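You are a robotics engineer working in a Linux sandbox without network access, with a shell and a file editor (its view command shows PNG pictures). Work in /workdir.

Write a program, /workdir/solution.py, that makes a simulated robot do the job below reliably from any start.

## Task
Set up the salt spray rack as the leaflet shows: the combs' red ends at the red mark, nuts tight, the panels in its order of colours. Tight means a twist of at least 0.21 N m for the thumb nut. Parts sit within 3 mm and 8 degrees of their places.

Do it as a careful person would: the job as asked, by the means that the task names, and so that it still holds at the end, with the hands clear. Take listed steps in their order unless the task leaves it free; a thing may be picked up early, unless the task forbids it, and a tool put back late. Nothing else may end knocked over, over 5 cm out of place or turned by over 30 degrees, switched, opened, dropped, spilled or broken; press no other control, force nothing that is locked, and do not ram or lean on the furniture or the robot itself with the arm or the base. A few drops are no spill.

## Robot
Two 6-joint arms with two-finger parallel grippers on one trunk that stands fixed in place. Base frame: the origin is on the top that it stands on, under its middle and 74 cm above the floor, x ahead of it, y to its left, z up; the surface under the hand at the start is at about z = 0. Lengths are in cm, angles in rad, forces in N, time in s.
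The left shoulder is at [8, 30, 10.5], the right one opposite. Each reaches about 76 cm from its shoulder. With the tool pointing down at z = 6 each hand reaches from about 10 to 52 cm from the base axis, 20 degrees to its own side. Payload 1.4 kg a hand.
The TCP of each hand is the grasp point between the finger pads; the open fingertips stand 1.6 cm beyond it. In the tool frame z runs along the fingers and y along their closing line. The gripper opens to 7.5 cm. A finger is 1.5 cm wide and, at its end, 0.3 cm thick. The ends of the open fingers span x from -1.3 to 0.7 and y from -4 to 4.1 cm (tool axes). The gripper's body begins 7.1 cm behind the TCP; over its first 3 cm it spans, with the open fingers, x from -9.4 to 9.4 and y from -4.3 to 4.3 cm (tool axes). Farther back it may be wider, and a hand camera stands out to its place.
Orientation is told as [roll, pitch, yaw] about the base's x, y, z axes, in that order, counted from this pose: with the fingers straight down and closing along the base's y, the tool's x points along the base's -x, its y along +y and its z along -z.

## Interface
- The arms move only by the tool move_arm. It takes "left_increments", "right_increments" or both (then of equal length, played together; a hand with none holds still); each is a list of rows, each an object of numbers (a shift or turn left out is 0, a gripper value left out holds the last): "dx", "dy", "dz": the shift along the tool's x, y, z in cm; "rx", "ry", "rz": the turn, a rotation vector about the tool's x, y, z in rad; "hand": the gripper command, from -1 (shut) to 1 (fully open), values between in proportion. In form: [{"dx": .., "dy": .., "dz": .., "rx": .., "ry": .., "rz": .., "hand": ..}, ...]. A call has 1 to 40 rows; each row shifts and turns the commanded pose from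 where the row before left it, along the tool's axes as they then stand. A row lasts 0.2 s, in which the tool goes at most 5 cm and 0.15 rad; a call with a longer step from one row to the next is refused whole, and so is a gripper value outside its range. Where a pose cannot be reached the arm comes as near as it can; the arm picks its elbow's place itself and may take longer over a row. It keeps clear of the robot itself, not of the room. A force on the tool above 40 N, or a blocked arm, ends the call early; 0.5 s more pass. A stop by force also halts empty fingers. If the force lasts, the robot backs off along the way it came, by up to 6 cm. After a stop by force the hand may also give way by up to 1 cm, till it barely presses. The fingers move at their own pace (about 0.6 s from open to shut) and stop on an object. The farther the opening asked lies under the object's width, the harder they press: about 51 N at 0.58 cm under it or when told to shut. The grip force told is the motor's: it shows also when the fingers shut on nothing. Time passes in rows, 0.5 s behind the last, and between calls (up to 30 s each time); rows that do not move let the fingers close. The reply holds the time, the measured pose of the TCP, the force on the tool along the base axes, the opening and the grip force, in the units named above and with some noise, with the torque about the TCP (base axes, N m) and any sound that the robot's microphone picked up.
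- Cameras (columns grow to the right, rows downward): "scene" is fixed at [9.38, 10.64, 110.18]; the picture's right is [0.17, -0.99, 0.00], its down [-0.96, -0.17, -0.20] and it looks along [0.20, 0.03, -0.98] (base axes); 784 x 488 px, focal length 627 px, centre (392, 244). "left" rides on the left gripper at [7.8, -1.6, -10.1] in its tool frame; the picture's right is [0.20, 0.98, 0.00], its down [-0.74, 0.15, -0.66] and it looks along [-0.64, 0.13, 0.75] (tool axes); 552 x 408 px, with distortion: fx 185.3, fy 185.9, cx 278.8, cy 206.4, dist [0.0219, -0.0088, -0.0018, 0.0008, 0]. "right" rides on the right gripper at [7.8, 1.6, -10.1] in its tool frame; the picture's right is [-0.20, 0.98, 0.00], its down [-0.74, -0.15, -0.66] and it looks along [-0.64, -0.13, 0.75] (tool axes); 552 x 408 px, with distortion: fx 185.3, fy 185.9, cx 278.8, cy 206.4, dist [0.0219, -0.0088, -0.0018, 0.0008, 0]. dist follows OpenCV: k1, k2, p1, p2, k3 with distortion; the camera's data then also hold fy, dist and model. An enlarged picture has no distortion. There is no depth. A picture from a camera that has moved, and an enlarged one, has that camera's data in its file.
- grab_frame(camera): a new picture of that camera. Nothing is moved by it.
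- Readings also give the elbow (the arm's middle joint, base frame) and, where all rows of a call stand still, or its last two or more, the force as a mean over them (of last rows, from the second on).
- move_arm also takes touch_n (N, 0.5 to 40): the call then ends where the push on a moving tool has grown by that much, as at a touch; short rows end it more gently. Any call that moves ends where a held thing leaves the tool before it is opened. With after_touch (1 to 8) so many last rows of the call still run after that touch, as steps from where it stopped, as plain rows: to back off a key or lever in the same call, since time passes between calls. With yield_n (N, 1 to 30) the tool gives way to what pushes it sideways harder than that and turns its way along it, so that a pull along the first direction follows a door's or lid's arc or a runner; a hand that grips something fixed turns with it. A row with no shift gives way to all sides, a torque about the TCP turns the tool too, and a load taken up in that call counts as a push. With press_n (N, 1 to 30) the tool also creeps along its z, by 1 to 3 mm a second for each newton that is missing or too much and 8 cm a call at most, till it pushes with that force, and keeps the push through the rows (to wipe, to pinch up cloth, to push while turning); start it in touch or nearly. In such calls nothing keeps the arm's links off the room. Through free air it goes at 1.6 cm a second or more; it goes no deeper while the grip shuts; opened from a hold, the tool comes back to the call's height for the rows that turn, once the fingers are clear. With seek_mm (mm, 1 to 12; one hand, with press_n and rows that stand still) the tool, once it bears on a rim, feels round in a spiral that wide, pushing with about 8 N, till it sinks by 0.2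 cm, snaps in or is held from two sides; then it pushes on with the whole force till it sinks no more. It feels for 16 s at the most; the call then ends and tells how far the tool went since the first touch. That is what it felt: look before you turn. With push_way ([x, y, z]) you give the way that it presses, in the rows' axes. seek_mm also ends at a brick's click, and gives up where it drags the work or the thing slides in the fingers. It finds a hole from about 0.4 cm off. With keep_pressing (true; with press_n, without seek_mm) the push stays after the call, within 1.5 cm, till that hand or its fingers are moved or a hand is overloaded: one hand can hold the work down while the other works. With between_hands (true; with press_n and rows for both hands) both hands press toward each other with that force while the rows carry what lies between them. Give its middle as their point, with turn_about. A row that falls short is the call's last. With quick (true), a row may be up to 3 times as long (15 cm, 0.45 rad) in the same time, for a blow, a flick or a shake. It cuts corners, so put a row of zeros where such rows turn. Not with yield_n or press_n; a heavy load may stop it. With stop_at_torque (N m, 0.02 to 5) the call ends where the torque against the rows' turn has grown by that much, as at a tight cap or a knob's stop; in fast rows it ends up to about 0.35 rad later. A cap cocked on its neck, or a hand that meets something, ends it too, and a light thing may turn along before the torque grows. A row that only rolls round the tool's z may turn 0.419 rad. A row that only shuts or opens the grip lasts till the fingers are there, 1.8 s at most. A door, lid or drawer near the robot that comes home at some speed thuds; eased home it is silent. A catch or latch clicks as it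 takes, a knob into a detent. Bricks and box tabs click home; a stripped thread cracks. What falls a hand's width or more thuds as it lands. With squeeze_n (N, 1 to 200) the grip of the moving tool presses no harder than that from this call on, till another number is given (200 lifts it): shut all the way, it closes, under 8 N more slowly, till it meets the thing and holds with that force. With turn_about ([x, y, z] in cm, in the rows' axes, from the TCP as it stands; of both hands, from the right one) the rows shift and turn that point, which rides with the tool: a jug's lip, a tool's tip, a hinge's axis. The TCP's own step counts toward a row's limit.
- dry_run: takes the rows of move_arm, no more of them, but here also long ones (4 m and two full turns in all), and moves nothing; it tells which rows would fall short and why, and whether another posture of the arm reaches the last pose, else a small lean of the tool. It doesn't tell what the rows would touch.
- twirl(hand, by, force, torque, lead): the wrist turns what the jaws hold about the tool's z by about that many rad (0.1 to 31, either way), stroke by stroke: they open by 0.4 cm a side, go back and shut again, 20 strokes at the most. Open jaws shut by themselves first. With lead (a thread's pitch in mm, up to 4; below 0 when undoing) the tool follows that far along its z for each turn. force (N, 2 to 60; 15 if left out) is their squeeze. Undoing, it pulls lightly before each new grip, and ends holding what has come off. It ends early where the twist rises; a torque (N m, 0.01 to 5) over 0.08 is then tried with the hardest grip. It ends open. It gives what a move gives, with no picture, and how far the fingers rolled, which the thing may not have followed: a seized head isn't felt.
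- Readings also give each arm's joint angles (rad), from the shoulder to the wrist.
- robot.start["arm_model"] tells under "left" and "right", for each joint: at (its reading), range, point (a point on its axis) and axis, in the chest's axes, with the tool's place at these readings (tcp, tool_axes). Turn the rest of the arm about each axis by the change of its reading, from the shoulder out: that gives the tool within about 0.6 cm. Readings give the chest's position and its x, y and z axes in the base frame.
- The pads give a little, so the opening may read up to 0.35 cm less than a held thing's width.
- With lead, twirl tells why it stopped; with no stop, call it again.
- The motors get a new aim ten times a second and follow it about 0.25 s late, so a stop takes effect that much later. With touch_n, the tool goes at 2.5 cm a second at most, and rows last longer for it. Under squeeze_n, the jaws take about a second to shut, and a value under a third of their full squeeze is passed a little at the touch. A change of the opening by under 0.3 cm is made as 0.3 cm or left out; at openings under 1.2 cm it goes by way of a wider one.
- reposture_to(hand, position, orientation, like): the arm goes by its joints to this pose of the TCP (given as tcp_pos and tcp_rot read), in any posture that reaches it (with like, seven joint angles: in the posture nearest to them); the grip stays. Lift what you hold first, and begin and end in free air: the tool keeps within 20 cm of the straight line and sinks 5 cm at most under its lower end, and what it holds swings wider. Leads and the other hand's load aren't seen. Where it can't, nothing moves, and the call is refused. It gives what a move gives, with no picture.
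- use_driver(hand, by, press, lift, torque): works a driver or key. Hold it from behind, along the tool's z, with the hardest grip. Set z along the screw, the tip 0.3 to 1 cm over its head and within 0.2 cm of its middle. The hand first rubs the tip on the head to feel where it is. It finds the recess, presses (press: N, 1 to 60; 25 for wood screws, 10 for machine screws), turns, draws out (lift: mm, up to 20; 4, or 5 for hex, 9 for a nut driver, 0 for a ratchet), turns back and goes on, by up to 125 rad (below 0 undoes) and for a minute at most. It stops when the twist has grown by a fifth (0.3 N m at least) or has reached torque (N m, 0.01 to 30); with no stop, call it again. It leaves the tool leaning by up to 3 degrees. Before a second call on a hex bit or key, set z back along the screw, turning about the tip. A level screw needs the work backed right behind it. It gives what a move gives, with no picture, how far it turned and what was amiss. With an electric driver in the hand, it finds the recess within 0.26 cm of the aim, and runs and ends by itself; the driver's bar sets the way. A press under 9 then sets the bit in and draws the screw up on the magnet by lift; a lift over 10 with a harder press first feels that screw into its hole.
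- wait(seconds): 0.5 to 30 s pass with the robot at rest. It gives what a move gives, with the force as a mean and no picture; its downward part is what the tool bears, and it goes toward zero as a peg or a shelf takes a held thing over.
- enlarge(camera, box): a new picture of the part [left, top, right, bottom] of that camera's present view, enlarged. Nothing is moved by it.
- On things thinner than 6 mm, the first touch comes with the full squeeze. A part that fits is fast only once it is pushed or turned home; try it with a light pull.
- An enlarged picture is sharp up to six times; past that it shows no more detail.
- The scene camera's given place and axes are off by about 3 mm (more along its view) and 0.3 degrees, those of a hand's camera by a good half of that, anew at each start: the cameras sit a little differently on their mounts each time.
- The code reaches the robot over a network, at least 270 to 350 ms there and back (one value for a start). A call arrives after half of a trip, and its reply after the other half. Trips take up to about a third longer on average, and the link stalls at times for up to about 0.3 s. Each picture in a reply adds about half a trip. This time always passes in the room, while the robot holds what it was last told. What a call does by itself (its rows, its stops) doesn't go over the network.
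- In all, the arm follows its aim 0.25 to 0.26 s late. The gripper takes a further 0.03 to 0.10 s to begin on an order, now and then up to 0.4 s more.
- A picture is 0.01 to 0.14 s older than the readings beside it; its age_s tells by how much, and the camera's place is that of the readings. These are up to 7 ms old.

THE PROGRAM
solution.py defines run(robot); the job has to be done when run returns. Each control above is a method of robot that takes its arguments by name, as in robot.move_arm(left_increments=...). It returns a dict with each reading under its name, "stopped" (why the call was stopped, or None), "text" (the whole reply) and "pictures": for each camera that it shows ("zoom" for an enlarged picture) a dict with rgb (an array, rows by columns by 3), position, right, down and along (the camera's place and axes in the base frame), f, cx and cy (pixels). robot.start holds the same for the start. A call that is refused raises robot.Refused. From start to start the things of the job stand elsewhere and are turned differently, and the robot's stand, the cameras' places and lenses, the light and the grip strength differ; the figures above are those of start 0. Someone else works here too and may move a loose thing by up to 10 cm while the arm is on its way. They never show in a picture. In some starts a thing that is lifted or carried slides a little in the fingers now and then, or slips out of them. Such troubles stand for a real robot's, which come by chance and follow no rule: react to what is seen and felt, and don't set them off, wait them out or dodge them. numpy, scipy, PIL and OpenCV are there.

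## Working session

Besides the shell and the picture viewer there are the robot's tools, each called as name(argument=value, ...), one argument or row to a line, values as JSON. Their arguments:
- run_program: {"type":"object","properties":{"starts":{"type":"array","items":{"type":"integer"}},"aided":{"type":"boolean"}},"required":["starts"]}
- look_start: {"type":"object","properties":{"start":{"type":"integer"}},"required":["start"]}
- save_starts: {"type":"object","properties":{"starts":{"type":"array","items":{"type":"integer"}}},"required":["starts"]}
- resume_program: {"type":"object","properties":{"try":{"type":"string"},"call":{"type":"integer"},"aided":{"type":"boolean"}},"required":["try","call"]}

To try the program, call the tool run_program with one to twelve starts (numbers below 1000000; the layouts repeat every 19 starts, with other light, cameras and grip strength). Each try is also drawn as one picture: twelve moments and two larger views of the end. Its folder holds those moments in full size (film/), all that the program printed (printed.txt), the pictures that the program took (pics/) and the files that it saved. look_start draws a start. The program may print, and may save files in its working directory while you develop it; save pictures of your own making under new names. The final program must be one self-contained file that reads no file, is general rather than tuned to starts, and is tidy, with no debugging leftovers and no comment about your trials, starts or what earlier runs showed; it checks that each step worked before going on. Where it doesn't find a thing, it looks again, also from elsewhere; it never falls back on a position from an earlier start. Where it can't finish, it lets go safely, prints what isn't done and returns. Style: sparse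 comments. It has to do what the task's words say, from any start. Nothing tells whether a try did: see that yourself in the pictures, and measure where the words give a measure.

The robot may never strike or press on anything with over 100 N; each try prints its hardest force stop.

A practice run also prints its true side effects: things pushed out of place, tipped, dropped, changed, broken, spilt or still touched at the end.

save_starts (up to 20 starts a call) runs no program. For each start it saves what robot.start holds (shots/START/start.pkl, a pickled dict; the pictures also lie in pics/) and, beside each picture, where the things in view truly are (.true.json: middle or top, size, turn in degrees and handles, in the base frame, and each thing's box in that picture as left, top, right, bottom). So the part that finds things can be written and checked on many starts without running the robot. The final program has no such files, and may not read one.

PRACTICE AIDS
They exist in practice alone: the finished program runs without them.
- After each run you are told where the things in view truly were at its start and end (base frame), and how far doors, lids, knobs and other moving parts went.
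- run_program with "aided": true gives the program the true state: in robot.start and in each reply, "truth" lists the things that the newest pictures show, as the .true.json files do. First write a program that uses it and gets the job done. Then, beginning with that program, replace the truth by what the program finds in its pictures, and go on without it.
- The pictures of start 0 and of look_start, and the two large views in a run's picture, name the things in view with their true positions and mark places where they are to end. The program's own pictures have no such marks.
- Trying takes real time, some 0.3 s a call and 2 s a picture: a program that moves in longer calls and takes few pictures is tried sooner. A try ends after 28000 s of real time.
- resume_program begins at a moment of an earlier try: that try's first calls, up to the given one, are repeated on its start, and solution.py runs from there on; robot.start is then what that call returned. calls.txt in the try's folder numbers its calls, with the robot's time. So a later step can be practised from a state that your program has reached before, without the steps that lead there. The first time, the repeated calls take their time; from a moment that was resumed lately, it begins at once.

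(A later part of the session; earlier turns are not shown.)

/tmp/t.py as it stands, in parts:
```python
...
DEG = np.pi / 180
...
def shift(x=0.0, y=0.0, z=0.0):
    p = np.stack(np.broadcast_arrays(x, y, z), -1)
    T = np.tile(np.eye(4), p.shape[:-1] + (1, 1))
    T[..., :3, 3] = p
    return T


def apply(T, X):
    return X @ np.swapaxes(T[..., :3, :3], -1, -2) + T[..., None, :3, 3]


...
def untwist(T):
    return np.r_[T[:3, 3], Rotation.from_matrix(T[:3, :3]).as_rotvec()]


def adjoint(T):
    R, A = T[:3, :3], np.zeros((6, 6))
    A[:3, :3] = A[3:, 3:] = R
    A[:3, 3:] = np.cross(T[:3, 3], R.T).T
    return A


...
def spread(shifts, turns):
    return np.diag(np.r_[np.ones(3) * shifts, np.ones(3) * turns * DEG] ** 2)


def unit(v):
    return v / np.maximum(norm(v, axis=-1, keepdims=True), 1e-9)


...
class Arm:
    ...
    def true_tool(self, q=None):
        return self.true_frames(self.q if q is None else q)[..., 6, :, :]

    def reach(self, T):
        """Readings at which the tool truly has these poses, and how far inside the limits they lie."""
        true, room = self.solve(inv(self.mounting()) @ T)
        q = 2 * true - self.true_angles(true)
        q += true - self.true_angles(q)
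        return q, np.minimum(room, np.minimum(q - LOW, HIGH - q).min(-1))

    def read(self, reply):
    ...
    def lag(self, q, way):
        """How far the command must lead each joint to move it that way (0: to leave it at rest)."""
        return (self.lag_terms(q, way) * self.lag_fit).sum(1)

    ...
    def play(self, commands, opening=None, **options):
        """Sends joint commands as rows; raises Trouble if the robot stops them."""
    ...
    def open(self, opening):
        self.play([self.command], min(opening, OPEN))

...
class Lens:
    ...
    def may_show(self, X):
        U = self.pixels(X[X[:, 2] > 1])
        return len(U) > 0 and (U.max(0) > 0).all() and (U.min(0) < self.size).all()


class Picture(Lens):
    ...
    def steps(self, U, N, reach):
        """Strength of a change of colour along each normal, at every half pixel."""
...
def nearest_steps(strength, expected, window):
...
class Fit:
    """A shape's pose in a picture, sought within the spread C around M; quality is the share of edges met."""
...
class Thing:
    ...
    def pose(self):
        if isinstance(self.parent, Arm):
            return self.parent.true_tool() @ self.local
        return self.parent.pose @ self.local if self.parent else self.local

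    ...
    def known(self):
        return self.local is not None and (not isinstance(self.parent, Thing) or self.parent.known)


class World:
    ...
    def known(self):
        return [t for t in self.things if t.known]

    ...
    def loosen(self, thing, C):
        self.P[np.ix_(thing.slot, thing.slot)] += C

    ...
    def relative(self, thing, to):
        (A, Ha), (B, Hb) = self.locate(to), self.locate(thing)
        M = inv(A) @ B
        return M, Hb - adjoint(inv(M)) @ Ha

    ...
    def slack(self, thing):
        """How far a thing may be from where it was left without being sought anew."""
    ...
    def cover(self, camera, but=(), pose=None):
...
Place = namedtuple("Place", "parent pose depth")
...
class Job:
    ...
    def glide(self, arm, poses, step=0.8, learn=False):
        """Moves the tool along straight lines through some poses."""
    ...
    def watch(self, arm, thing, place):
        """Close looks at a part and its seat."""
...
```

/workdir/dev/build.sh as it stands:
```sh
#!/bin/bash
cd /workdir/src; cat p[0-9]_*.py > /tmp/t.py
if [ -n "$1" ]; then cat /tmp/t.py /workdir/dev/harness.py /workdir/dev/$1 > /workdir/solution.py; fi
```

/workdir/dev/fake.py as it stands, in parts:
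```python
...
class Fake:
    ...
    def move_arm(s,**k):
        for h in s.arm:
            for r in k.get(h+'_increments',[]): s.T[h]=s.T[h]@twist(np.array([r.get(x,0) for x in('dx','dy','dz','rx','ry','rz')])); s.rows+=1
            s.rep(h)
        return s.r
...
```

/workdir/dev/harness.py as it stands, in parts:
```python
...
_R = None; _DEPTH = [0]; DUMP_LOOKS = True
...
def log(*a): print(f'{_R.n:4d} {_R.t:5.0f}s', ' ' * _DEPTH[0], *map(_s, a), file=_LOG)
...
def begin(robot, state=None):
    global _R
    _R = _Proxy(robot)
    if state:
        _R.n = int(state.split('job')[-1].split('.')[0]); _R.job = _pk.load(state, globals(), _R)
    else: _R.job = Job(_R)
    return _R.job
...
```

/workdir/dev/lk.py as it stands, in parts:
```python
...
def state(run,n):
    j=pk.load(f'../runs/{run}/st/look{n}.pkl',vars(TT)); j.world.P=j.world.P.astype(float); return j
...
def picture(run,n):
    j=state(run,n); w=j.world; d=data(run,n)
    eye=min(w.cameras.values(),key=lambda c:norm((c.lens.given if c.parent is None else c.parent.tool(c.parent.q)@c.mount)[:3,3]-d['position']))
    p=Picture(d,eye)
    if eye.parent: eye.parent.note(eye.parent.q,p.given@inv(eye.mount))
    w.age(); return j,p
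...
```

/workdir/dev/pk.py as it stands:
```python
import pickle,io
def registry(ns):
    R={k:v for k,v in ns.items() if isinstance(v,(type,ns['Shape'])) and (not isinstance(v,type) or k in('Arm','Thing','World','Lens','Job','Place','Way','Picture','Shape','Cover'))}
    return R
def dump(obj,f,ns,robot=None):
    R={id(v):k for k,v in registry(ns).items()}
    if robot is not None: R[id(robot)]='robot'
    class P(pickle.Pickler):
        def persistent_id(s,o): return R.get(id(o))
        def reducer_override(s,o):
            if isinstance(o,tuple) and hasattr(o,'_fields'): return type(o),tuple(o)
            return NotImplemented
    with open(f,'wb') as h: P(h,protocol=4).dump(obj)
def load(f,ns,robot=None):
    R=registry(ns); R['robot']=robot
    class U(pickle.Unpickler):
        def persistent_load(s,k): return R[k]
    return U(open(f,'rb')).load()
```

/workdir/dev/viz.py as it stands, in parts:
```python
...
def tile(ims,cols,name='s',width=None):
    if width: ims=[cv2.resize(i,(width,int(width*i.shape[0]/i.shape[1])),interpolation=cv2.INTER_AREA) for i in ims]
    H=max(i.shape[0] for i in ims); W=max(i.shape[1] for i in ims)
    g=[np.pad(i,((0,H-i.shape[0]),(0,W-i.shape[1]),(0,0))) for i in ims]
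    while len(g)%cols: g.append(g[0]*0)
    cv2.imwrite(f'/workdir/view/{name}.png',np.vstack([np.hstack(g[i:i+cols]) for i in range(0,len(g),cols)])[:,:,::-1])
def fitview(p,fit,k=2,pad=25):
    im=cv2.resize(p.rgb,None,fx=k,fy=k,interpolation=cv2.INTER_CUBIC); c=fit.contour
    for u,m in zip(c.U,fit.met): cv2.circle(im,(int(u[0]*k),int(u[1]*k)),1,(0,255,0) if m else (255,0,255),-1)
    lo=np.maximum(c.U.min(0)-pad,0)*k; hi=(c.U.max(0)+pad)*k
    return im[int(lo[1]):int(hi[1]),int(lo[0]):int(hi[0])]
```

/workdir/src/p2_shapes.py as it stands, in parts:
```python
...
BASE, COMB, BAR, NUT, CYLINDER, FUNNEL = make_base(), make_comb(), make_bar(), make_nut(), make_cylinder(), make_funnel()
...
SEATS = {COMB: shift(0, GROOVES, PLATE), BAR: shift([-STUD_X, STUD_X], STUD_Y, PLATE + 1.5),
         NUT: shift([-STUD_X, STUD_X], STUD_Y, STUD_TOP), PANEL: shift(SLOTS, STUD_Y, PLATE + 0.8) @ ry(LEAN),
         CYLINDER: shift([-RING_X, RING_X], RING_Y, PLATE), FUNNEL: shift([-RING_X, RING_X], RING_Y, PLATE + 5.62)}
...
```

```bash
cd /workdir/dev; export OMP_NUM_THREADS=1 OPENBLAS_NUM_THREADS=1; ./build.sh; python lk.py 018_start4 152r 152 154r 154; ls ../runs/018_start4/pics | head -20; cat viz.py
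```

```text
000_left.json
000_left.png
000_right.json
000_right.png
000_scene.json
000_scene.png
006_scene.json
006_scene.png
007_zoom.json
007_zoom.png
008_zoom.json
008_zoom.png
010_zoom.json
010_zoom.png
013_left.json
013_left.png
015_left.json
015_left.png
018_left.json
018_left.png
import sys; sys.path.insert(0,'/tmp')
from t import *
import t as TT
import pickle,time,glob
np.set_printoptions(precision=2,suppress=True,linewidth=200)
NAMES={'rack base':'base','slotted comb':'comb','clamp bar':'bar','thumb nut':'nut','fog cylinder':'cylinder','fog funnel':'funnel','funnel stand':'stand','panel block':'block'}
def middle(t):
    V=apply(t.pose,np.vstack(t.shape.corners)); return (V.max(0)+V.min(0))/2
def overlay(w,p,k=1.5,things=None):
    im=cv2.resize(p.rgb,None,fx=k,fy=k,interpolation=cv2.INTER_CUBIC)
    for t in things or w.known():
        c=Contour(p,t.shape,inv(p.eye.pose)@t.pose,w.cover(p.eye,[t]))
        for u in c.U: im[int(u[1]*k),int(u[0]*k)]=(255,0,255)
    return im
def tile(ims,cols,name='s',width=None):
    if width: ims=[cv2.resize(i,(width,int(width*i.shape[0]/i.shape[1])),interpolation=cv2.INTER_AREA) for i in ims]
    H=max(i.shape[0] for i in ims); W=max(i.shape[1] for i in ims)
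    g=[np.pad(i,((0,H-i.shape[0]),(0,W-i.shape[1]),(0,0))) for i in ims]
    while len(g)%cols: g.append(g[0]*0)
    cv2.imwrite(f'/workdir/view/{name}.png',np.vstack([np.hstack(g[i:i+cols]) for i in range(0,len(g),cols)])[:,:,::-1])
def fitview(p,fit,k=2,pad=25):
    im=cv2.resize(p.rgb,None,fx=k,fy=k,interpolation=cv2.INTER_CUBIC); c=fit.contour
    for u,m in zip(c.U,fit.met): cv2.circle(im,(int(u[0]*k),int(u[1]*k)),1,(0,255,0) if m else (255,0,255),-1)
    lo=np.maximum(c.U.min(0)-pad,0)*k; hi=(c.U.max(0)+pad)*k
    return im[int(lo[1]):int(hi[1]),int(lo[0]):int(hi[0])]
```

View /workdir/view/s.png

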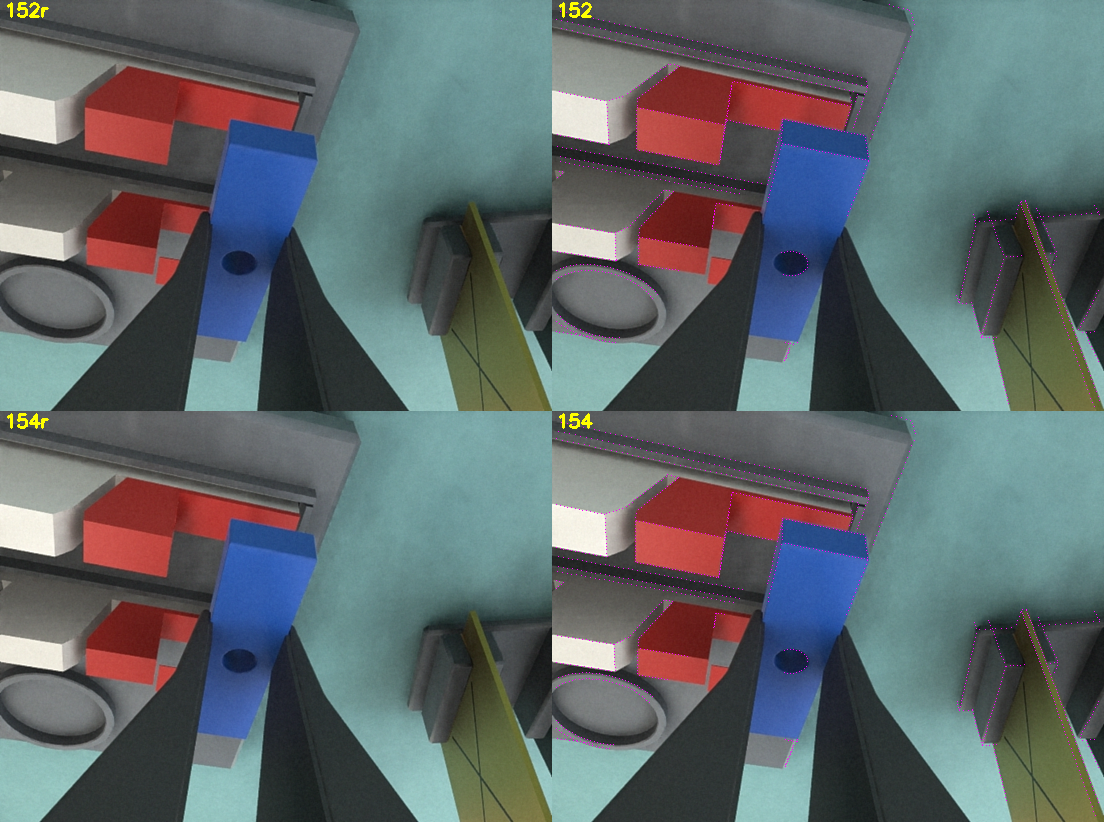

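```bash
cd /workdir/runs/018_start4; ls; ls pics | tail -8; tail -5 calls.txt; head -c 1500 printed.txt; cat pics/$(ls pics | grep json | tail -1)
```

```text
calls.txt
film
film.png
log.txt
pics
printed.txt
solution.py
st
188_zoom.json
188_zoom.png
190_zoom.json
190_zoom.png
193_zoom.json
193_zoom.png
195_zoom.json
195_zoom.png
161 245.7 s move_arm
162 246.1 s enlarge
163 248.1 s move_arm
164 248.4 s enlarge
165 250.4 s move_arm
trying anew: the bar does not go into its place
exit 165
{"position": [16.66, 33.45, 15.63], "right": [-0.2229, 0.9749, 0.0031], "down": [0.6144, 0.138, 0.7769], "along": [0.7568, 0.175, -0.6298], "f": 527.7, "cx": 232.3, "cy": 281.8, "age_s": 0.083}
```

```bash
cd /workdir/dev; python - <<'E'
import re
s=open('harness.py').read()
s=s.replace("""        _R.n = int(state.split('job')[-1].split('.')[0]); _R.job = _pk.load(state, globals(), _R)
""","""        _R.n = int(state.split('/')[-1].replace('job', '').replace('look', '').split('.')[0]) - ('/look' in state); _R.job = _pk.load(state, globals(), _R)
        _R.job.world.P = _R.job.world.P.astype(float)
""")
open('harness.py','w').write(s)
E
cat > e14.py <<'E'
def run(robot):
    job = begin(robot, '/workdir/runs/018_start4/st/look152.pkl')
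    arm = [a for a in job.arms if a.held][0]; bar = arm.held
    place = Place(job.base, SEATS[BAR][0], 2.5)
    job.watch(arm, bar, place)
    job.glide(arm, [shift(z=-0.55) @ arm.true_tool()], 0.3); job.watch(arm, bar, place)
    way = (-arm.true_tool()[2, :3]).tolist()
    r = _R.move_arm(left_increments=[{'dx': 0.0}] * 3, press_n=8, seek_mm=4, push_way=way); arm.read(r)
    print(r['text']); log(arm.true_tool(), (arm.q / DEG).round())
    job.world.loosen(bar, job.world.slack(bar))
    job.watch(arm, bar, place)
    print([ (t['name'], t.get('middle')) for t in _R.truth if 'bar' in t['name'] or 'base' in t['name']])
E
./build.sh e14.py
```

```text
(no output)
```

resume_program(
  try="018_start4",
  call=151,
  aided=true,
)

```text
start 4: the program ran to its end; ended at 255 s after 5 calls; force stops 0; side effects: fog bar1 is still touched; picture: runs/019_start4/film.png
truly, at the start (base frame, cm): rack base middle [31.1, 21.8, 2.5], turned -89.0 degrees; slotted comb middle [45.7, 44.0, 1.6], turned -79.0 degrees; clamp bar middle [27.8, -31.6, 0.5], turned 45.0 degrees; slotted comb middle [43.5, 7.3, 1.6], turned -89.0 degrees; clamp bar middle [34.7, -7.8, 0.5], turned 92.0 degrees; silver test panel middle [27.9, 53.1, 5.6], turned -70.0 degrees; red test panel middle [23.8, 64.4, 5.6], turned -70.0 degrees; gold test panel middle [30.7, 45.6, 5.6], turned -70.0 degrees; blue test panel middle [25.2, 60.6, 5.6], turned -70.0 degrees; black test panel middle [29.2, 49.6, 5.6], turned -70.0 degrees; green test panel middle [26.6, 56.8, 5.6], turned -70.0 degrees; fog cylinder middle [33.9, -0.2, 5.0], turned 18.0 degrees; fog funnel middle [21.9, -0.8, 3.9], turned -82.0 degrees; fog cylinder middle [54.3, -4.4, 5.0], turned 124.0 degrees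; fog funnel middle [43.5, -19.7, 3.9], turned -154.0 degrees; thumb nut middle [13.8, -1.6, 0.8], turned 7.0 degrees
truly, at the end (base frame, cm): rack base middle [31.1, 21.8, 2.5], turned -89.0 degrees; slotted comb middle [29.6, 21.8, 3.0], turned -89.0 degrees; clamp bar middle [27.8, -31.6, 0.5], turned 45.0 degrees; slotted comb middle [25.2, 21.6, 3.0], turned -89.0 degrees; clamp bar middle [26.8, 35.5, 5.4], turned 91.0 degrees; silver test panel middle [27.9, 53.1, 5.6], turned -70.0 degrees; red test panel middle [23.8, 64.4, 5.6], turned -70.0 degrees; gold test panel middle [30.7, 45.6, 5.6], turned -70.0 degrees; blue test panel middle [25.2, 60.6, 5.6], turned -70.0 degrees; black test panel middle [29.2, 49.6, 5.6], turned -70.0 degrees; green test panel middle [26.6, 56.8, 5.6], turned -70.0 degrees; fog cylinder middle [33.9, -0.2, 5.0], turned 18.0 degrees; fog funnel middle [21.9, -0.8, 3.9], turned -82.0 degrees; fog cylinder middle [54.3, -4.4, 5.0], turned 124.0 degrees; fog funnel middle [43.5, -19.7, 3.9], turned -154.0 degrees; thumb nut middle [13.8, -1.6, 0.8], turned 7.0 degrees
t: 254.4
left_tcp_pos: [25.95, 35.7, 7.02]
left_tcp_rot: [0.059, -0.206, 0.007]
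left_force: [2.4, -1.5, 10.0]
left_mean force: [-0.33, -0.14, 11.27]
left_ft_torque: [0.04, -0.02, 0.11]
left_width: 1.89
left_grip_force: 53.1
left_joint angles: [-0.222, -0.267, 0.0, 2.26, 0.935, 1.585, -0.211]
left_elbow: [1.12, 28.89, 35.99]
right_tcp_pos: [23.45, -30.24, 24.3]
right_tcp_rot: [-0.008, -0.489, 0.003]
right_force: [-0.5, -0.7, -0.4]
right_mean force: [0.17, -0.03, 0.12]
right_ft_torque: [0.0, -0.02, 0.01]
right_width: 7.5
right_grip_force: 0.0
right_joint angles: [-0.007, -0.51, 0.0, 1.731, 1.433, 1.574, -0.01]
right_elbow: [-4.9, -29.91, 33.49]
left joints allow a turn about the tool's z of: [1.92, -2.443]
the left tool went since the first touch: [0.04, -0.03, -0.06]
chest position: [0.01, 0.02, 10.5]
chest axes: [[1.0, 0.0, 0.0001], [0.0, 1.0, 0.0001], [-0.0001, -0.0001, 1.0]]
[('rack base', None), ('clamp bar', None), ('clamp bar', None)]
```

```bash
cd /workdir/dev; export OMP_NUM_THREADS=1 OPENBLAS_NUM_THREADS=1; cat ../runs/019_start4/log.txt | cut -c1-200; cat > a1.py <<'E'
from lk import *
run=sys.argv[1]
for n in map(int,sys.argv[2:]):
    j,p=picture(run,n); w=j.world
    fits={}
    for t in w.known():
        if t.shape not in (BASE,COMB,BAR,NUT): continue
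        M,H=w.relative(t,p.eye)
        if not p.may_show(apply(M,t.shape.spots[:,:3])): continue
        f=Fit(p,t.shape,M,spread(0.2,1.0),w.cover(p.eye,[t]))
        if f.points<25: continue
        f=Fit(p,t.shape,f.M,spread(0.2,1.0),w.cover(p.eye,[t]))
        c=f.contour.X.mean(0)[None]
        a,b=apply(M,c)[0],apply(f.M,c)[0]
        A=adjoint(inv(shift(*c[0]))); N=A@f.noise@A.T; los=f.M[:3,:3].T@unit(b)
        print(n,t,w.things.index(t),'pts',f.points,'q %.2f'%f.quality,'range est %.2f fit %.2f'%(norm(a),norm(b)),'sd %.3f'%np.sqrt(los@N[:3,:3]@los),'rot',untwist(inv(M)@f.M)[3:]/DEG)
        fits[t]=f.M
    for t in fits:
        if t is not w.base and w.base in fits: print('    in base',t,untwist(inv(fits[w.base])@fits[t])[:3], 'est',untwist(inv(w.base.pose)@t.pose)[:3])
E
python a1.py 018_start4 123 124 126 154
```

```text
 152   234s  look left zoom {base1:True comb7:True comb8:True bar12:True}
 152   234s   = watch True [-0.03  0.01  2.86] [0.41 0.2  0.07] sd [0.02 0.03 0.03] [0.21 0.25 0.16]
 153   236s  glide left [25.68 35.55  6.97] [ 13. -13.  38. -34.   0. -12.]
 154   236s  look left zoom {base1:True comb7:True comb8:True bar12:True}
 154   236s   = watch True [ 0.   -0.18  2.37] [0.26 0.13 0.06] sd [0.02 0.03 0.03] [0.19 0.22 0.14]
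 155   254s  [25.68 35.55  6.88] [ 13. -15.  39. -36.   1. -12.]
 156   254s  look left zoom {comb7:True comb8:True bar12:True}
 156   254s   = watch True [ 0.   -0.08  2.36] [ 2.7   1.36 -0.59] sd [0.03 0.04 0.05] [0.37 0.46 0.25]
123 base 1 pts 531 q 0.83 range est 24.14 fit 24.26 sd 0.050 rot [-0.11  0.23 -0.  ]
123 comb 7 pts 216 q 0.87 range est 22.32 fit 22.38 sd 0.065 rot [0.92 0.27 0.06]
123 comb 8 pts 229 q 0.93 range est 19.57 fit 19.59 sd 0.052 rot [-0.78  0.4   0.16]
123 bar 12 pts 68 q 0.99 range est 13.05 fit 13.09 sd 0.102 rot [ 0.13 -0.74  0.62]
    in base comb [ 0.01 -1.51  1.47] est [ 0.01 -1.52  1.42]
    in base comb [ 0.02 -5.95  1.48] est [ 0.04 -5.87  1.41]
    in base bar [-13.78  -3.73   9.53] est [-13.82  -3.65   9.44]
124 base 1 pts 665 q 0.83 range est 22.14 fit 22.12 sd 0.042 rot [-0.03  0.09  0.01]
124 comb 7 pts 234 q 0.97 range est 20.44 fit 20.36 sd 0.063 rot [ 0.16 -0.45 -0.18]
124 comb 8 pts 287 q 0.94 range est 18.27 fit 18.16 sd 0.053 rot [ 0.27 -0.27 -0.05]
124 bar 12 pts 151 q 0.92 range est 12.88 fit 12.91 sd 0.050 rot [-0.56  1.89 -0.22]
    in base comb [ 0.02 -1.59  1.57] est [ 0.01 -1.52  1.42]
    in base comb [ 0.05 -5.95  1.57] est [ 0.04 -5.89  1.43]
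    in base bar [-13.76  -3.69   9.51] est [-13.74  -3.72   9.52]
126 base 1 pts 311 q 0.66 range est 19.72 fit 20.20 sd 0.027 rot [-0.35 -0.1  -0.91]
126 comb 7 pts 158 q 0.97 range est 17.54 fit 17.48 sd 0.063 rot [ 0.81 -0.26 -0.51]
126 comb 8 pts 262 q 0.96 range est 14.94 fit 14.87 sd 0.043 rot [ 0.53 -0.46 -0.44]
126 bar 12 pts 144 q 0.90 range est 13.02 fit 13.04 sd 0.050 rot [-0.13  1.27 -0.31]
    in base comb [ 0.01 -1.85  1.78] est [ 0.01 -1.53  1.42]
    in base comb [ 0.11 -6.24  1.82] est [ 0.04 -5.9   1.43]
    in base bar [-13.76  -4.13   6.16] est [-13.72  -3.71   5.87]
154 base 1 pts 275 q 0.62 range est 19.07 fit 19.68 sd 0.026 rot [ 1.25  0.58 -1.02]
154 comb 7 pts 140 q 0.96 range est 17.00 fit 16.99 sd 0.065 rot [ 0.91 -0.29 -0.33]
154 comb 8 pts 263 q 0.97 range est 14.31 fit 14.32 sd 0.043 rot [ 0.16 -0.41 -0.27]
154 bar 12 pts 143 q 0.89 range est 13.08 fit 13.09 sd 0.051 rot [-0.07  0.06  0.01]
    in base comb [ 0.06 -1.8   2.03] est [ 0.01 -1.53  1.44]
    in base comb [ 0.18 -6.19  2.19] est [ 0.05 -5.9   1.48]
    in base bar [-13.78  -4.13   5.67] est [-13.81  -3.75   5.22]
```

```bash
cd /workdir; python - <<'E'
import json,glob
seen={}
for f in sorted(glob.glob('shots/*/pics/*.true.json'))[:60]:
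    d=json.load(open(f))
    for t in (d if isinstance(d,list) else d.get('things',d)):
        seen.setdefault(t['name'],[]).append(t)
for k,v in seen.items():
    print(k,sorted(set(str(t.get('size',t.get('size_cm'))) for t in v))[:4])
print(seen['clamp bar'][0])
E
cat dev/gn3.py
```

```text
rack base ['[32.4, 17.0, 4.9]']
slotted comb ['[30.0, 1.2, 3.2]']
clamp bar ['[2.0, 7.2, 1.0]']
silver test panel ['[0.2, 7.0, 10.0]']
red test panel ['[0.2, 7.0, 10.0]']
gold test panel ['[0.2, 7.0, 10.0]']
blue test panel ['[0.2, 7.0, 10.0]']
black test panel ['[0.2, 7.0, 10.0]']
green test panel ['[0.2, 7.0, 10.0]']
fog cylinder ['[4.4, 4.4, 10.0]']
fog funnel ['[5.8, 5.8, 7.8]']
thumb nut ['[2.8, 2.8, 1.6]']
{'name': 'clamp bar', 'centre': [34.9, -20.7, 0.5], 'size': [2.0, 7.2, 1.0], 'yaw': 171.0, 'tilt': 0, 'foot_top_z': [0.0, 1.0]}
from gn import *
import lk
def gather(runs,shape,most=14,minscale=22):
    V=[]
    for run in runs:
        for f in glob.glob(f'../runs/{run}/st/look*.pkl'):
            n=int(f.split('look')[-1][:-4]); j=lk.state(run,n)
            for t in j.world.all(shape):
                for a in j.world.arms:
                    if t.known and norm(t.pose[:3,3]-a.camera.pose[:3,3])<24: V.append((run,n,j.world.things.index(t),t.parent.__class__.__name__))
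    out=[]; count={}
    for k in np.random.default_rng(0).permutation(len(V)):
        run,n,i,kind=V[k]
        if count.get((run,i,kind),0)>=3: continue
        j,p=lk.picture(run,n); t=j.world.things[i]; M=inv(p.eye.pose)@t.pose
        if p.focal[0]/max(M[2,3],1)<minscale or M[2,3]<5: continue
        cover=j.world.cover(p.eye,[t]); f=Fit(p,shape,M,spread(0.2,1.5),cover)
        if f.points>60 and f.quality>0.6: out.append((run,p,f.M,cover)); count[run,i,kind]=count.get((run,i,kind),0)+1
        if len(out)>=most: break
    return out
def show(V,Ms,S,k=6,size=270):
    ims=[]
    for (n,p,_,c),M in list(zip(V,Ms))[:k]:
        C=Contour(p,S,M,c); lo,hi=C.U.min(0)-12,C.U.max(0)+12; z=size/(hi-lo).max(); A=np.array([[z,0,-lo[0]*z+.5*z-.5],[0,z,-lo[1]*z+.5*z-.5]])
        im=cv2.warpAffine(p.rgb,A,(size,size),flags=cv2.INTER_CUBIC)
        for x in (C.U[::2]-lo)*z: im[int(x[1]),int(x[0])]=(255,0,255)
        ims.append(im)
    tile(ims,4)
def mkbar(b,r):
    s=Shape('bar'); s.solid(np.vstack([box(-1,1,-3.6+b,3.6-b,-.5+b,.5-b),box(-1+b,1-b,-3.6,3.6,-.5+b,.5-b),box(-1+b,1-b,-3.6+b,3.6-b,-.5,.5)]),BLUE,crease=-1)
    for k in(-1,1): s.outline(circle(r,.5*k,n=16),normal=k*UP)
    return s
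def mknut(h,R,r,hole,top):
    s=Shape('nut'); s.round=True
    s.solid(lathe([(R,h),(R,top)]),YELLOW); s.solid(lathe([(r,0),(r,h)]),YELLOW); s.outline(circle(hole,top,n=16)); return s
if __name__=='__main__':
    runs=['016_start4','016_start13']
    V=gather(runs,BAR); P,Ms=gn(V,mkbar,dict(b=.05,r=.5),['b','r'],windows=(3,3,2,1.5,1.2)); show(V,Ms,mkbar(**P),4); a=cv2.imread('../view/s.png')
    V=gather(runs,NUT); P,Ms=gn(V,mknut,dict(h=.6,R=1.4,r=.9,hole=.42,top=1.6),['h','r','hole'],windows=(3,3,2,1.5,1.2)); show(V,Ms,mknut(**P),4); b=cv2.imread('../view/s.png')
    tile([a[...,::-1],b[...,::-1]],1)
```

```bash
cd /workdir/dev; export OMP_NUM_THREADS=1 OPENBLAS_NUM_THREADS=1; sed -n '/pick\* bar/,/insert\* bar/p' ../runs/018_start4/log.txt | cut -c1-170; cat > a2.py <<'E'
from lk import *
run=sys.argv[1]; i=int(sys.argv[2])
for n in map(int,sys.argv[3:]):
    j,p=picture(run,n); w=j.world; t=w.things[i]; arm=p.eye.parent
    M,H=w.relative(t,p.eye)
    f=Fit(p,t.shape,M,spread(0.2,1.0),w.cover(p.eye,[t])); f=Fit(p,t.shape,f.M,spread(0.2,1.0),w.cover(p.eye,[t]))
    print(n,'q %.2f'%f.quality,f.points,'range est %.2f fit %.2f'%(norm(M[:3,3]),norm(f.M[:3,3])),'in tool est',(p.eye.local@M)[:3,3],'fit',(p.eye.local@f.M)[:3,3],'world fit',(p.eye.pose@f.M)[:3,3],'cam',p.eye.pose[:3,3], 'width',arm.width)
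E
ls ../runs/018_start4/st | grep look | tr '\n' ' '
```

```text
 107   163s   pick* bar12 way(0.6 left f281 t3 o4.0)
 107   163s    park right
 107   163s    grasp bar12 way(0.6 left f281 t3 o4.0)
 108   166s     open 4.00 -> 3.96
 109   173s     travel left [32.32 -7.59  8.5 ] [-55.  48. -46.  -9.   9.  57.]
 110   173s     look left  {leaflet0:True base1:True funnel3:True funnel4:True cylinder5:True cylinder6:True comb7:True bar12:True stand13:True}
 111   173s     look left zoom {bar12:True}
 112   178s     glide left [33.35 -7.74  2.98] [-53.  48. -34. -21.   9.  55.]
 113   178s     look left zoom {bar12:True}
 114   180s     glide left [33.62 -7.99  2.48] [-53.  48. -32. -24.   9.  54.]
 118   186s     settle 1.22
 119   187s     shut 200 -> 1.89
 120   189s    glide left [33.78 -8.17  5.44] [-53.  49. -41. -16.   9.  55.]
 120   189s    check_hold left
 121   189s   plan bar12 [2.79 way(0.0 left f281 t0 o0.0) [place(base [-13.8  -3.7   2.9]) [0. 0. 0.]]]
 121   189s   insert* bar12 place(base [-13.8  -3.7   2.9]) [0. 0. 0.]
look10.pkl look100.pkl look102.pkl look103.pkl look106.pkl look107.pkl look110.pkl look111.pkl look113.pkl look12.pkl look121.pkl look123.pkl look124.pkl look126.pkl look133.pkl look135.pkl look14.pkl look140.pkl look142.pkl look144.pkl look148.pkl look150.pkl look152.pkl look154.pkl look156.pkl look158.pkl look160.pkl look162.pkl look164.pkl look17.pkl look19.pkl look22.pkl look23.pkl look25.pkl look30.pkl look32.pkl look33.pkl look34.pkl look36.pkl look37.pkl look43.pkl look44.pkl look47.pkl look48.pkl look5.pkl look50.pkl look51.pkl look57.pkl look58.pkl look6.pkl look61.pkl look62.pkl look64.pkl look65.pkl look68.pkl look69.pkl look7.pkl look72.pkl look73.pkl look75.pkl look8.pkl look83.pkl look85.pkl look86.pkl look87.pkl look89.pkl look90.pkl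 look95.pkl look96.pkl look99.pkl 
```

```bash
cd /workdir/dev; export OMP_NUM_THREADS=1 OPENBLAS_NUM_THREADS=1; python a2.py 018_start4 12 110 111 113 121 123 124 126 154; cat > a3.py <<'E'
from lk import *
run=sys.argv[1]; i=int(sys.argv[2]); ims=[]
for n in map(int,sys.argv[3:]):
    j,p=picture(run,n); w=j.world; t=w.things[i]
    M,H=w.relative(t,p.eye)
    f=Fit(p,t.shape,M,spread(0.2,1.0),w.cover(p.eye,[t])); f=Fit(p,t.shape,f.M,spread(0.2,1.0),w.cover(p.eye,[t]))
    ims.append(fitview(p,f,3,12))
tile(ims,len(ims))
E
python a3.py 018_start4 12 113 154
```

```text
110 q 0.98 150 range est 20.33 fit 20.51 in tool est [-0.9  -0.43  8.27] fit [-1.25 -0.15  8.28] world fit [34.9  -7.5   0.54] cam [ 23.27 -10.19  17.23] width 3.96
111 q 0.96 363 range est 20.26 fit 20.42 in tool est [-1.14 -0.19  8.03] fit [-1.19 -0.18  8.18] world fit [34.63 -7.78  0.35] cam [ 22.95 -10.4   16.89] width 3.96
113 q 0.89 369 range est 15.44 fit 15.50 in tool est [-0.77 -0.14  2.67] fit [-0.78 -0.16  2.73] world fit [34.59 -7.81  0.42] cam [ 24.24 -10.15  11.71] width 3.96
121 q 0.99 67 range est 14.72 fit 14.73 in tool est [-0.72  0.    1.8 ] fit [-0.7   0.03  1.81] world fit [34.81 -8.05  3.84] cam [ 24.53 -10.41  14.11] width 1.89
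123 q 1.00 68 range est 14.73 fit 14.77 in tool est [-0.71  0.02  1.81] fit [-0.72  0.07  1.84] world fit [26.96 35.67  9.42] cam [16.86 33.59 19.98] width 1.89
124 q 0.93 152 range est 14.73 fit 14.74 in tool est [-0.71  0.03  1.81] fit [-0.73  0.02  1.81] world fit [26.89 35.54  9.55] cam [16.76 33.56 20.07] width 1.89
126 q 0.89 145 range est 14.74 fit 14.76 in tool est [-0.72  0.02  1.81] fit [-0.74  0.    1.83] world fit [26.89 35.51  5.88] cam [16.85 33.46 16.5 ] width 1.89
154 q 0.88 143 range est 14.75 fit 14.76 in tool est [-0.75  0.    1.82] fit [-0.75  0.    1.83] world fit [26.83 35.61  5.23] cam [16.86 33.2  15.84] width 1.89
```

View /workdir/view/s.png

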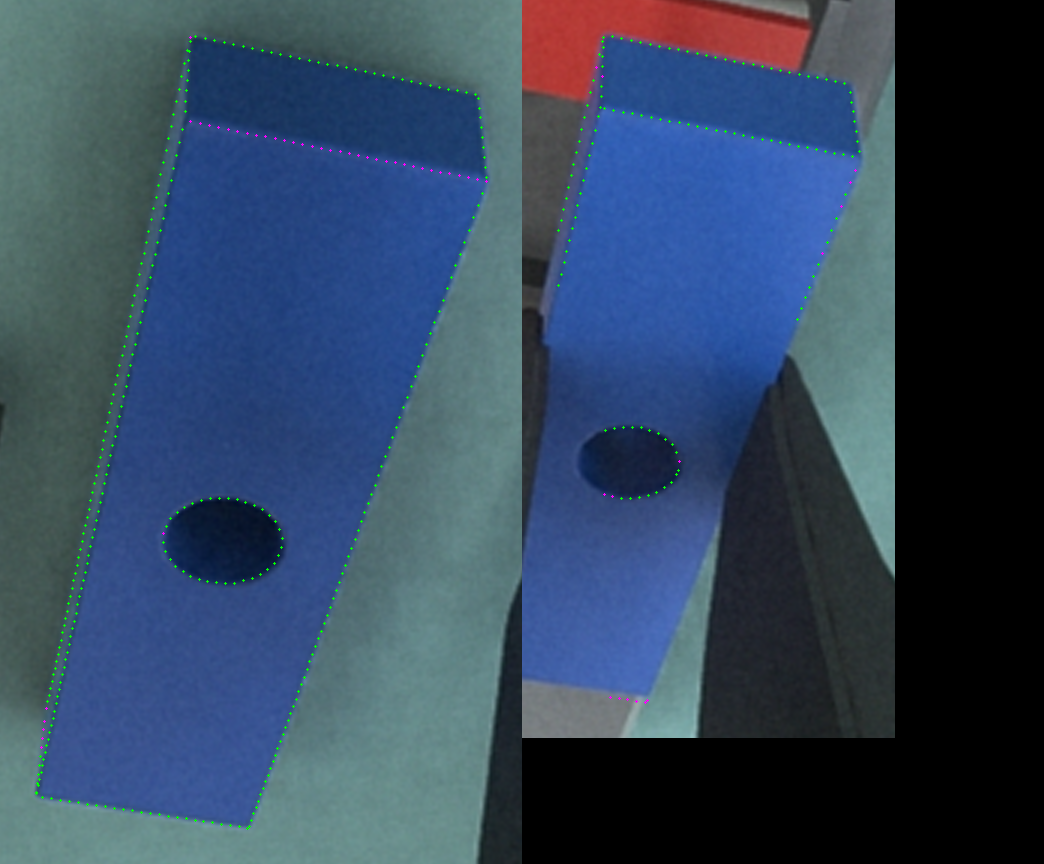

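```bash
cd /workdir/dev; export OMP_NUM_THREADS=1 OPENBLAS_NUM_THREADS=1; cat gn.py; cat > a4.py <<'E'
from lk import *
run=sys.argv[1]; i=int(sys.argv[2]); n=int(sys.argv[3])
j,p=picture(run,n); w=j.world; t=w.things[i]
M,H=w.relative(t,p.eye)
f=Fit(p,t.shape,M,spread(0.2,1.0),w.cover(p.eye,[t])); c=f.contour
for e in np.unique(c.edge):
    k=c.edge==e
    if k.sum()<10: continue
    s=np.arange(-5,5.1,1.0)
    Q=(c.U[k][:,None]+s[:,None]*c.N[k][:,None]-0.5).astype(np.float32)
    v=cv2.remap(p.rgb.astype(np.float32),Q[...,0],Q[...,1],cv2.INTER_LINEAR).mean(0)
    st=p.steps(c.U[k],c.N[k],7); off,wt=nearest_steps(st,np.zeros(k.sum()),2.5)
    print(t.shape.edges[e,:6],k.sum(),'off %.2f'%np.median(off)); print(v.T.round().astype(int))
E
python a4.py 018_start4 12 113
```

```text
from mos import *
def gn(views,make,P,free,windows=(5,4,3,2,1.5,1.2,1.0,1.0),prior=0.3):
    P=dict(P); Ms=[v[2] for v in views]; n=len(free)
    for it,win in enumerate(windows):
        S=make(**P); Sp=[make(**{**P,k:P[k]+1e-3}) for k in free]
        D=[]
        for s in Sp:
            d=np.abs(S.edges[:,None,:6]-s.edges[None,:,:6]).sum(2); d2=np.abs(S.edges[:,None,:6]-s.edges[None,:,[3,4,5,0,1,2]]).sum(2)
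            d=d+np.abs(S.edges[:,None,6:9]+S.edges[:,None,9:12]-s.edges[None,:,6:9]-s.edges[None,:,9:12]).sum(2)*0.01
            E=np.where((d.min(1)<=d2.min(1)+.005)[:,None],s.edges[d.argmin(1),:6],s.edges[d2.argmin(1)][:,[3,4,5,0,1,2]])
            dd=(E-S.edges[:,:6])*1e3; dd[np.abs(dd).max(1)>20]=0; D.append(dd)
        D=np.array(D); N=n+7*len(views); A=np.eye(N)*1e-3; b=np.zeros(N); A[:n,:n]+=np.eye(n)/prior**2; q=[]
        for v,(name,p,_,cover) in enumerate(views):
            cs=[Contour(p,S,Ms[v],cover) for _ in range(2)]; X,U,Nn,ed=(np.concatenate([getattr(c,k) for c in cs]) for k in('X','U','N','edge'))
            ok=p.rgb[U[:,1].astype(int),U[:,0].astype(int)].max(1)>0; X,U,Nn,ed=X[ok],U[ok],Nn[ok],ed[ok]
            J=(pixel_jacobian(p,Ms[v],X)*Nn[...,None]).sum(1); a=S.edges[ed,:3]; t=norm(X-a,axis=1)/norm(S.edges[ed,3:6]-a,axis=1)
            dX=D[:,ed,:3]*(1-t[:,None])+D[:,ed,3:]*t[:,None]; Jp=(dX*J[None,:,:3]).sum(2).T
            off,wt=nearest_steps(p.steps(U,Nn,12),np.zeros(len(U)),win); wt=wt/(1+(off/(0.6*win))**2)
            idx=np.r_[np.arange(n),n+7*v+np.arange(7)]; JJ=np.c_[Jp,J,np.ones(len(J))]
            A[np.ix_(idx,idx)]+=JJ.T*wt@JJ*0.1; b[idx]+=JJ.T@(wt*off)*0.1; A[idx[-1],idx[-1]]+=1e4; q.append(((np.abs(off)<1)&(wt>0.1)).mean())
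        d=np.linalg.solve(A,b); sd=np.sqrt(np.diag(inv(A)))
        if it>0:
            for k,x in zip(free,d): P[k]+=x
        for v in range(len(views)): Ms[v]=Ms[v]@twist(d[n+7*v:n+7*v+6])
    print(np.round(q,2)); print(' '.join(f'{k}={P[k]:.3f}({s:.3f})' for k,s in zip(free,sd))); return P,Ms
def mk(h,b,gi,go,rz_,li,lo,y1,y2,rx_,ry_,ri,ro,rh,sx,sy,sr,st,mx0,mx1,my0,my1):
    s=Shape('base')
    s.solid(np.vstack([box(-16.2,16.2,-8.5,8.5,b,h-b),box(-16.2+b,16.2-b,-8.5+b,8.5-b,0,h)]),SOLID,crease=-1)
    s.outline(rectangle(mx0,mx1,my0,my1,h),RED)
    for y in(y1,y2):
        s.outline(rectangle(-li,li,y-gi,y+gi,rz_)); s.outline(rectangle(-lo,lo,y-go,y+go,rz_))
        s.solid(box(-lo,lo,y-go,y+go,h,rz_-.01))
        for a,c,nn in (((-lo,y-go),(lo,y-go),(0,-1,0)),((-lo,y+go),(lo,y+go),(0,1,0))): s.edge((*a,h+.01),(*c,h+.01),nn,np.zeros(3),1,PLAIN,UP)
    for k in(-1,1):
        for r in(ri,ro): s.outline(circle(r,rh,(k*rx_,ry_)))
        s.solid(lathe([(sr,h),(sr,st-.12),(sr-.1,st)],(k*sx,sy),16),WHITE,crease=-1,above=h+.1)
    return s
if __name__=='__main__':
    V=[v for v in mosaics() if v[0]=='base']
    for i,(n,p,M,c) in enumerate(V): V[i]=(n,p,Fit(p,BASE,M,spread(0.2,0.4),c).M,c)
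    P=dict(h=1.2,b=.15,gi=.72,go=.92,rz_=1.65,li=15.15,lo=15.35,y1=-1.5,y2=-5.9,rx_=7.5,ry_=5.1,ri=2.3,ro=2.62,rh=1.7,sx=13.8,sy=-3.7,sr=.39,st=4.9,mx0=-15.3,mx1=-11.7,my0=1.5,my1=3.1)
    P1,Ms=gn(V,mk,P,list(P))
    P2,Ms2=gn([(n,p,M@shift(z=-.1),c) for n,p,M,c in V],mk,{**P,'h':1.4,'rz_':1.85,'rh':1.9},list(P))
    pickle.dump((P1,Ms,P2,Ms2),open('/tmp/gn.pkl','wb'))
[ 1.  -3.6 -0.5 -1.  -3.6 -0.5] 31 off 0.25
[[ 68  66  62  59  57  46  31  27  27  28  28]
 [ 92  89  85  81  80  71  58  56  57  57  57]
 [ 92  89  85  84  90  93  92  97  99 100 100]]
[ 1.   3.6 -0.5  1.  -3.6 -0.5] 73 off -0.16
[[ 63  63  61  60  59  64  66  63  53  44  45]
 [ 82  81  80  78  79  86  90  89  79  70  72]
 [ 79  78  77  77  82  95 106 111 110 113 124]]
[ 1.  -3.6  0.5 -1.  -3.6  0.5] 33 off -1.21
[[ 30  29  29  33  40  48  49  45  43  43  42]
 [ 59  59  59  63  70  77  79  76  75  75  74]
 [103 104 107 115 126 136 140 138 138 138 137]]
[ 1.  -3.6  0.5  1.   3.6  0.5] 73 off -0.29
[[ 66  66  70  70  66  51  46  49  48  48  48]
 [ 86  88  94  96  92  77  72  76  76  76  76]
 [ 86  92 103 112 116 111 120 132 134 135 135]]
[-1.   3.6  0.5 -1.  -3.6  0.5] 73 off -0.26
[[ 88  88  87  87  81  61  50  49  49  49  49]
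 [118 118 117 117 111  91  80  79  79  79  79]
 [121 121 122 127 135 133 136 141 142 142 142]]
[-1.   3.6  0.5  1.   3.6  0.5] 24 off 0.07
[[106 105 105 107 106  81  59  58  59  58  59]
 [142 142 142 143 140 113  88  86  86  86  85]
 [140 139 140 144 152 145 139 146 149 148 148]]
```

```bash
cd /workdir/dev; cat > e15.py <<'E'
def run(robot):
    job = begin(robot, '/workdir/runs/018_start4/st/look152.pkl')
    arm = [a for a in job.arms if a.held][0]; bar = arm.held
    T0 = arm.true_tool()
    def err(T): return (arm.true_tool() @ bar.local)[:3, 3] - (T @ bar.local)[:3, 3]
    print('lag+', arm.lag(arm.q, 1) / DEG, 'lag-', arm.lag(arm.q, -1) / DEG)
    for rep, step in enumerate((0.1, 0.2)):
        job.glide(arm, [shift(z=2.5) @ T0], 0.5)
        job.glide(arm, [shift(z=1.8) @ T0], 0.3)
        for k in range(8):
            T = shift(z=1.8 - step * (k + 1)) @ T0
            goal = arm.reach(T)[0]; q0 = arm.q.copy()
            cmd = arm.command + (goal - arm.q) * [0, 1, 1, 1, 0, 0]
            arm.play([cmd])
            print(rep, 'want', (goal - q0)[1:4] / DEG, 'got', (arm.q - q0) / DEG, 'lead', (arm.command - arm.q)[1:4] / DEG, 'err', err(T))
        for k in range(3):
            q0 = arm.q.copy(); arm.play([arm.command] * (1 + 4 * k)); print('  rest', (arm.q - q0) / DEG, _R.t)
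E
./build.sh e15.py
```

```text
(no output)
```

resume_program(
  try="018_start4",
  call=151,
)

```text
start 4: the program ran to its end; ended at 269 s after 26 calls; force stops 0; side effects: fog bar1 is still touched; picture: runs/020_start4/film.png
truly, at the start (base frame, cm): rack base middle [31.1, 21.8, 2.5], turned -89.0 degrees; slotted comb middle [45.7, 44.0, 1.6], turned -79.0 degrees; clamp bar middle [27.8, -31.6, 0.5], turned 45.0 degrees; slotted comb middle [43.5, 7.3, 1.6], turned -89.0 degrees; clamp bar middle [34.7, -7.8, 0.5], turned 92.0 degrees; silver test panel middle [27.9, 53.1, 5.6], turned -70.0 degrees; red test panel middle [23.8, 64.4, 5.6], turned -70.0 degrees; gold test panel middle [30.7, 45.6, 5.6], turned -70.0 degrees; blue test panel middle [25.2, 60.6, 5.6], turned -70.0 degrees; black test panel middle [29.2, 49.6, 5.6], turned -70.0 degrees; green test panel middle [26.6, 56.8, 5.6], turned -70.0 degrees; fog cylinder middle [33.9, -0.2, 5.0], turned 18.0 degrees; fog funnel middle [21.9, -0.8, 3.9], turned -82.0 degrees; fog cylinder middle [54.3, -4.4, 5.0], turned 124.0 degrees; fog funnel middle [43.5, -19.7, 3.9], turned -154.0 degrees; thumb nut middle [13.8, -1.6, 0.8], turned 7.0 degrees
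truly, at the end (base frame, cm): rack base middle [31.1, 21.8, 2.5], turned -89.0 degrees; slotted comb middle [29.6, 21.8, 3.0], turned -89.0 degrees; clamp bar middle [27.8, -31.6, 0.5], turned 45.0 degrees; slotted comb middle [25.2, 21.6, 3.0], turned -89.0 degrees; clamp bar middle [27.0, 35.6, 6.0], turned 92.0 degrees; silver test panel middle [27.9, 53.1, 5.6], turned -70.0 degrees; red test panel middle [23.8, 64.4, 5.6], turned -70.0 degrees; gold test panel middle [30.7, 45.6, 5.6], turned -70.0 degrees; blue test panel middle [25.2, 60.6, 5.6], turned -70.0 degrees; black test panel middle [29.2, 49.6, 5.6], turned -70.0 degrees; green test panel middle [26.6, 56.8, 5.6], turned -70.0 degrees; fog cylinder middle [33.9, -0.2, 5.0], turned 18.0 degrees; fog funnel middle [21.9, -0.8, 3.9], turned -82.0 degrees; fog cylinder middle [54.3, -4.4, 5.0], turned 124.0 degrees; fog funnel middle [43.5, -19.7, 3.9], turned -154.0 degrees; thumb nut middle [13.8, -1.6, 0.8], turned 7.0 degrees
lag+ [0.65 0.55 0.79 0.53 0.8  0.62] lag- [-0.49 -0.72 -1.2  -0.93 -0.9  -0.95]
0 want [ 0.33 -0.05 -0.26] got [-0.09  0.21  0.13 -0.54 -0.04 -0.01] lead [ 0.96  0.33 -0.68] err [ 0.03  0.02 -0.04]
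0 want [0.14 0.02 0.04] got [-0.02  0.19  0.15 -0.21  0.    0.01] lead [ 0.92  0.21 -0.43] err [ 0.05  0.01 -0.07]
0 want [-0.02  0.09  0.01] got [ 0.   -0.    0.03 -0.05  0.    0.  ] lead [ 0.89  0.27 -0.37] err [0.05 0.01 0.02]
0 want [ 0.01  0.26 -0.17] got [-0.06  0.59  0.01 -0.01 -0.04  0.02] lead [ 0.31  0.52 -0.53] err [ 0.03 -0.03 -0.08]
0 want [-0.56  0.46 -0.39] got [-0.04  0.01 -0.    0.    0.13  0.03] lead [-0.26  0.99 -0.92] err [ 0.03 -0.01  0.02]
0 want [-0.54  0.68 -0.63] got [ 0.06 -0.12  0.87 -0.45 -0.05 -0.05] lead [-0.69  0.8  -1.11] err [-0.2  -0.05 -0.23]
0 want [-0.4   0.01 -0.42] got [-0.02 -0.24  0.38 -0.81  0.05  0.06] lead [-0.84  0.43 -0.72] err [-0.02 -0.01 -0.21]
0 want [-0.12 -0.16  0.15] got [-0.   -0.01  0.01 -0.11 -0.01 -0.03] lead [-0.96  0.27 -0.46] err [ 0.03  0.   -0.11]
  rest [ 0.   -0.    0.02 -0.    0.   -0.  ] 247.4
  rest [-0.01  0.04 -0.02  0.03  0.01  0.  ] 249.2
  rest [ 0.   -0.03  0.02  0.    0.   -0.  ] 251.9
1 want [ 0.18 -0.05 -0.22] got [ 0.05  0.02  0.02 -0.08 -0.03 -0.08] lead [ 0.53  0.25 -0.82] err [-0.08 -0.05  0.02]
1 want [ 0.21  0.35 -0.61] got [ 0.02  0.17  0.15 -0.62 -0.02 -0.01] lead [ 0.57  0.46 -0.8 ] err [0.11 0.   0.1 ]
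1 want [ 0.09  0.62 -0.46] got [-0.04  0.02  0.71 -0.35  0.03  0.02] lead [ 0.64  0.37 -0.91] err [-0.08 -0.05 -0.02]
1 want [ 0.13  0.33 -0.58] got [ 0.06 -0.03  0.24 -0.56 -0.01 -0.03] lead [ 0.8   0.45 -0.93] err [ 0.04 -0.    0.09]
1 want [ 0.22  0.49 -0.5 ] got [ 0.03  0.16  0.47 -0.61  0.01 -0.02] lead [ 0.87  0.47 -0.82] err [0.06 0.02 0.03]
1 want [ 0.13  0.43 -0.37] got [ 0.17 -0.02  0.38 -0.36 -0.08  0.01] lead [ 1.01  0.53 -0.84] err [0.02 0.05 0.07]
1 want [ 0.22  0.46 -0.49] got [-0.1   0.51  0.55 -0.47  0.04  0.04] lead [ 0.72  0.43 -0.86] err [-0.08 -0.   -0.14]
1 want [-0.21  0.31 -0.5 ] got [ 0.09  0.17  0.05 -0.45 -0.05 -0.05] lead [ 0.34  0.69 -0.91] err [ 0.07  0.06 -0.02]
  rest [ 0.01 -0.01  0.02 -0.15  0.01 -0.  ] 264.9
  rest [-0.02  0.01  0.03  0.01  0.01  0.01] 266.7
  rest [ 0.01 -0.    0.04 -0.01  0.   -0.  ] 269.3
```

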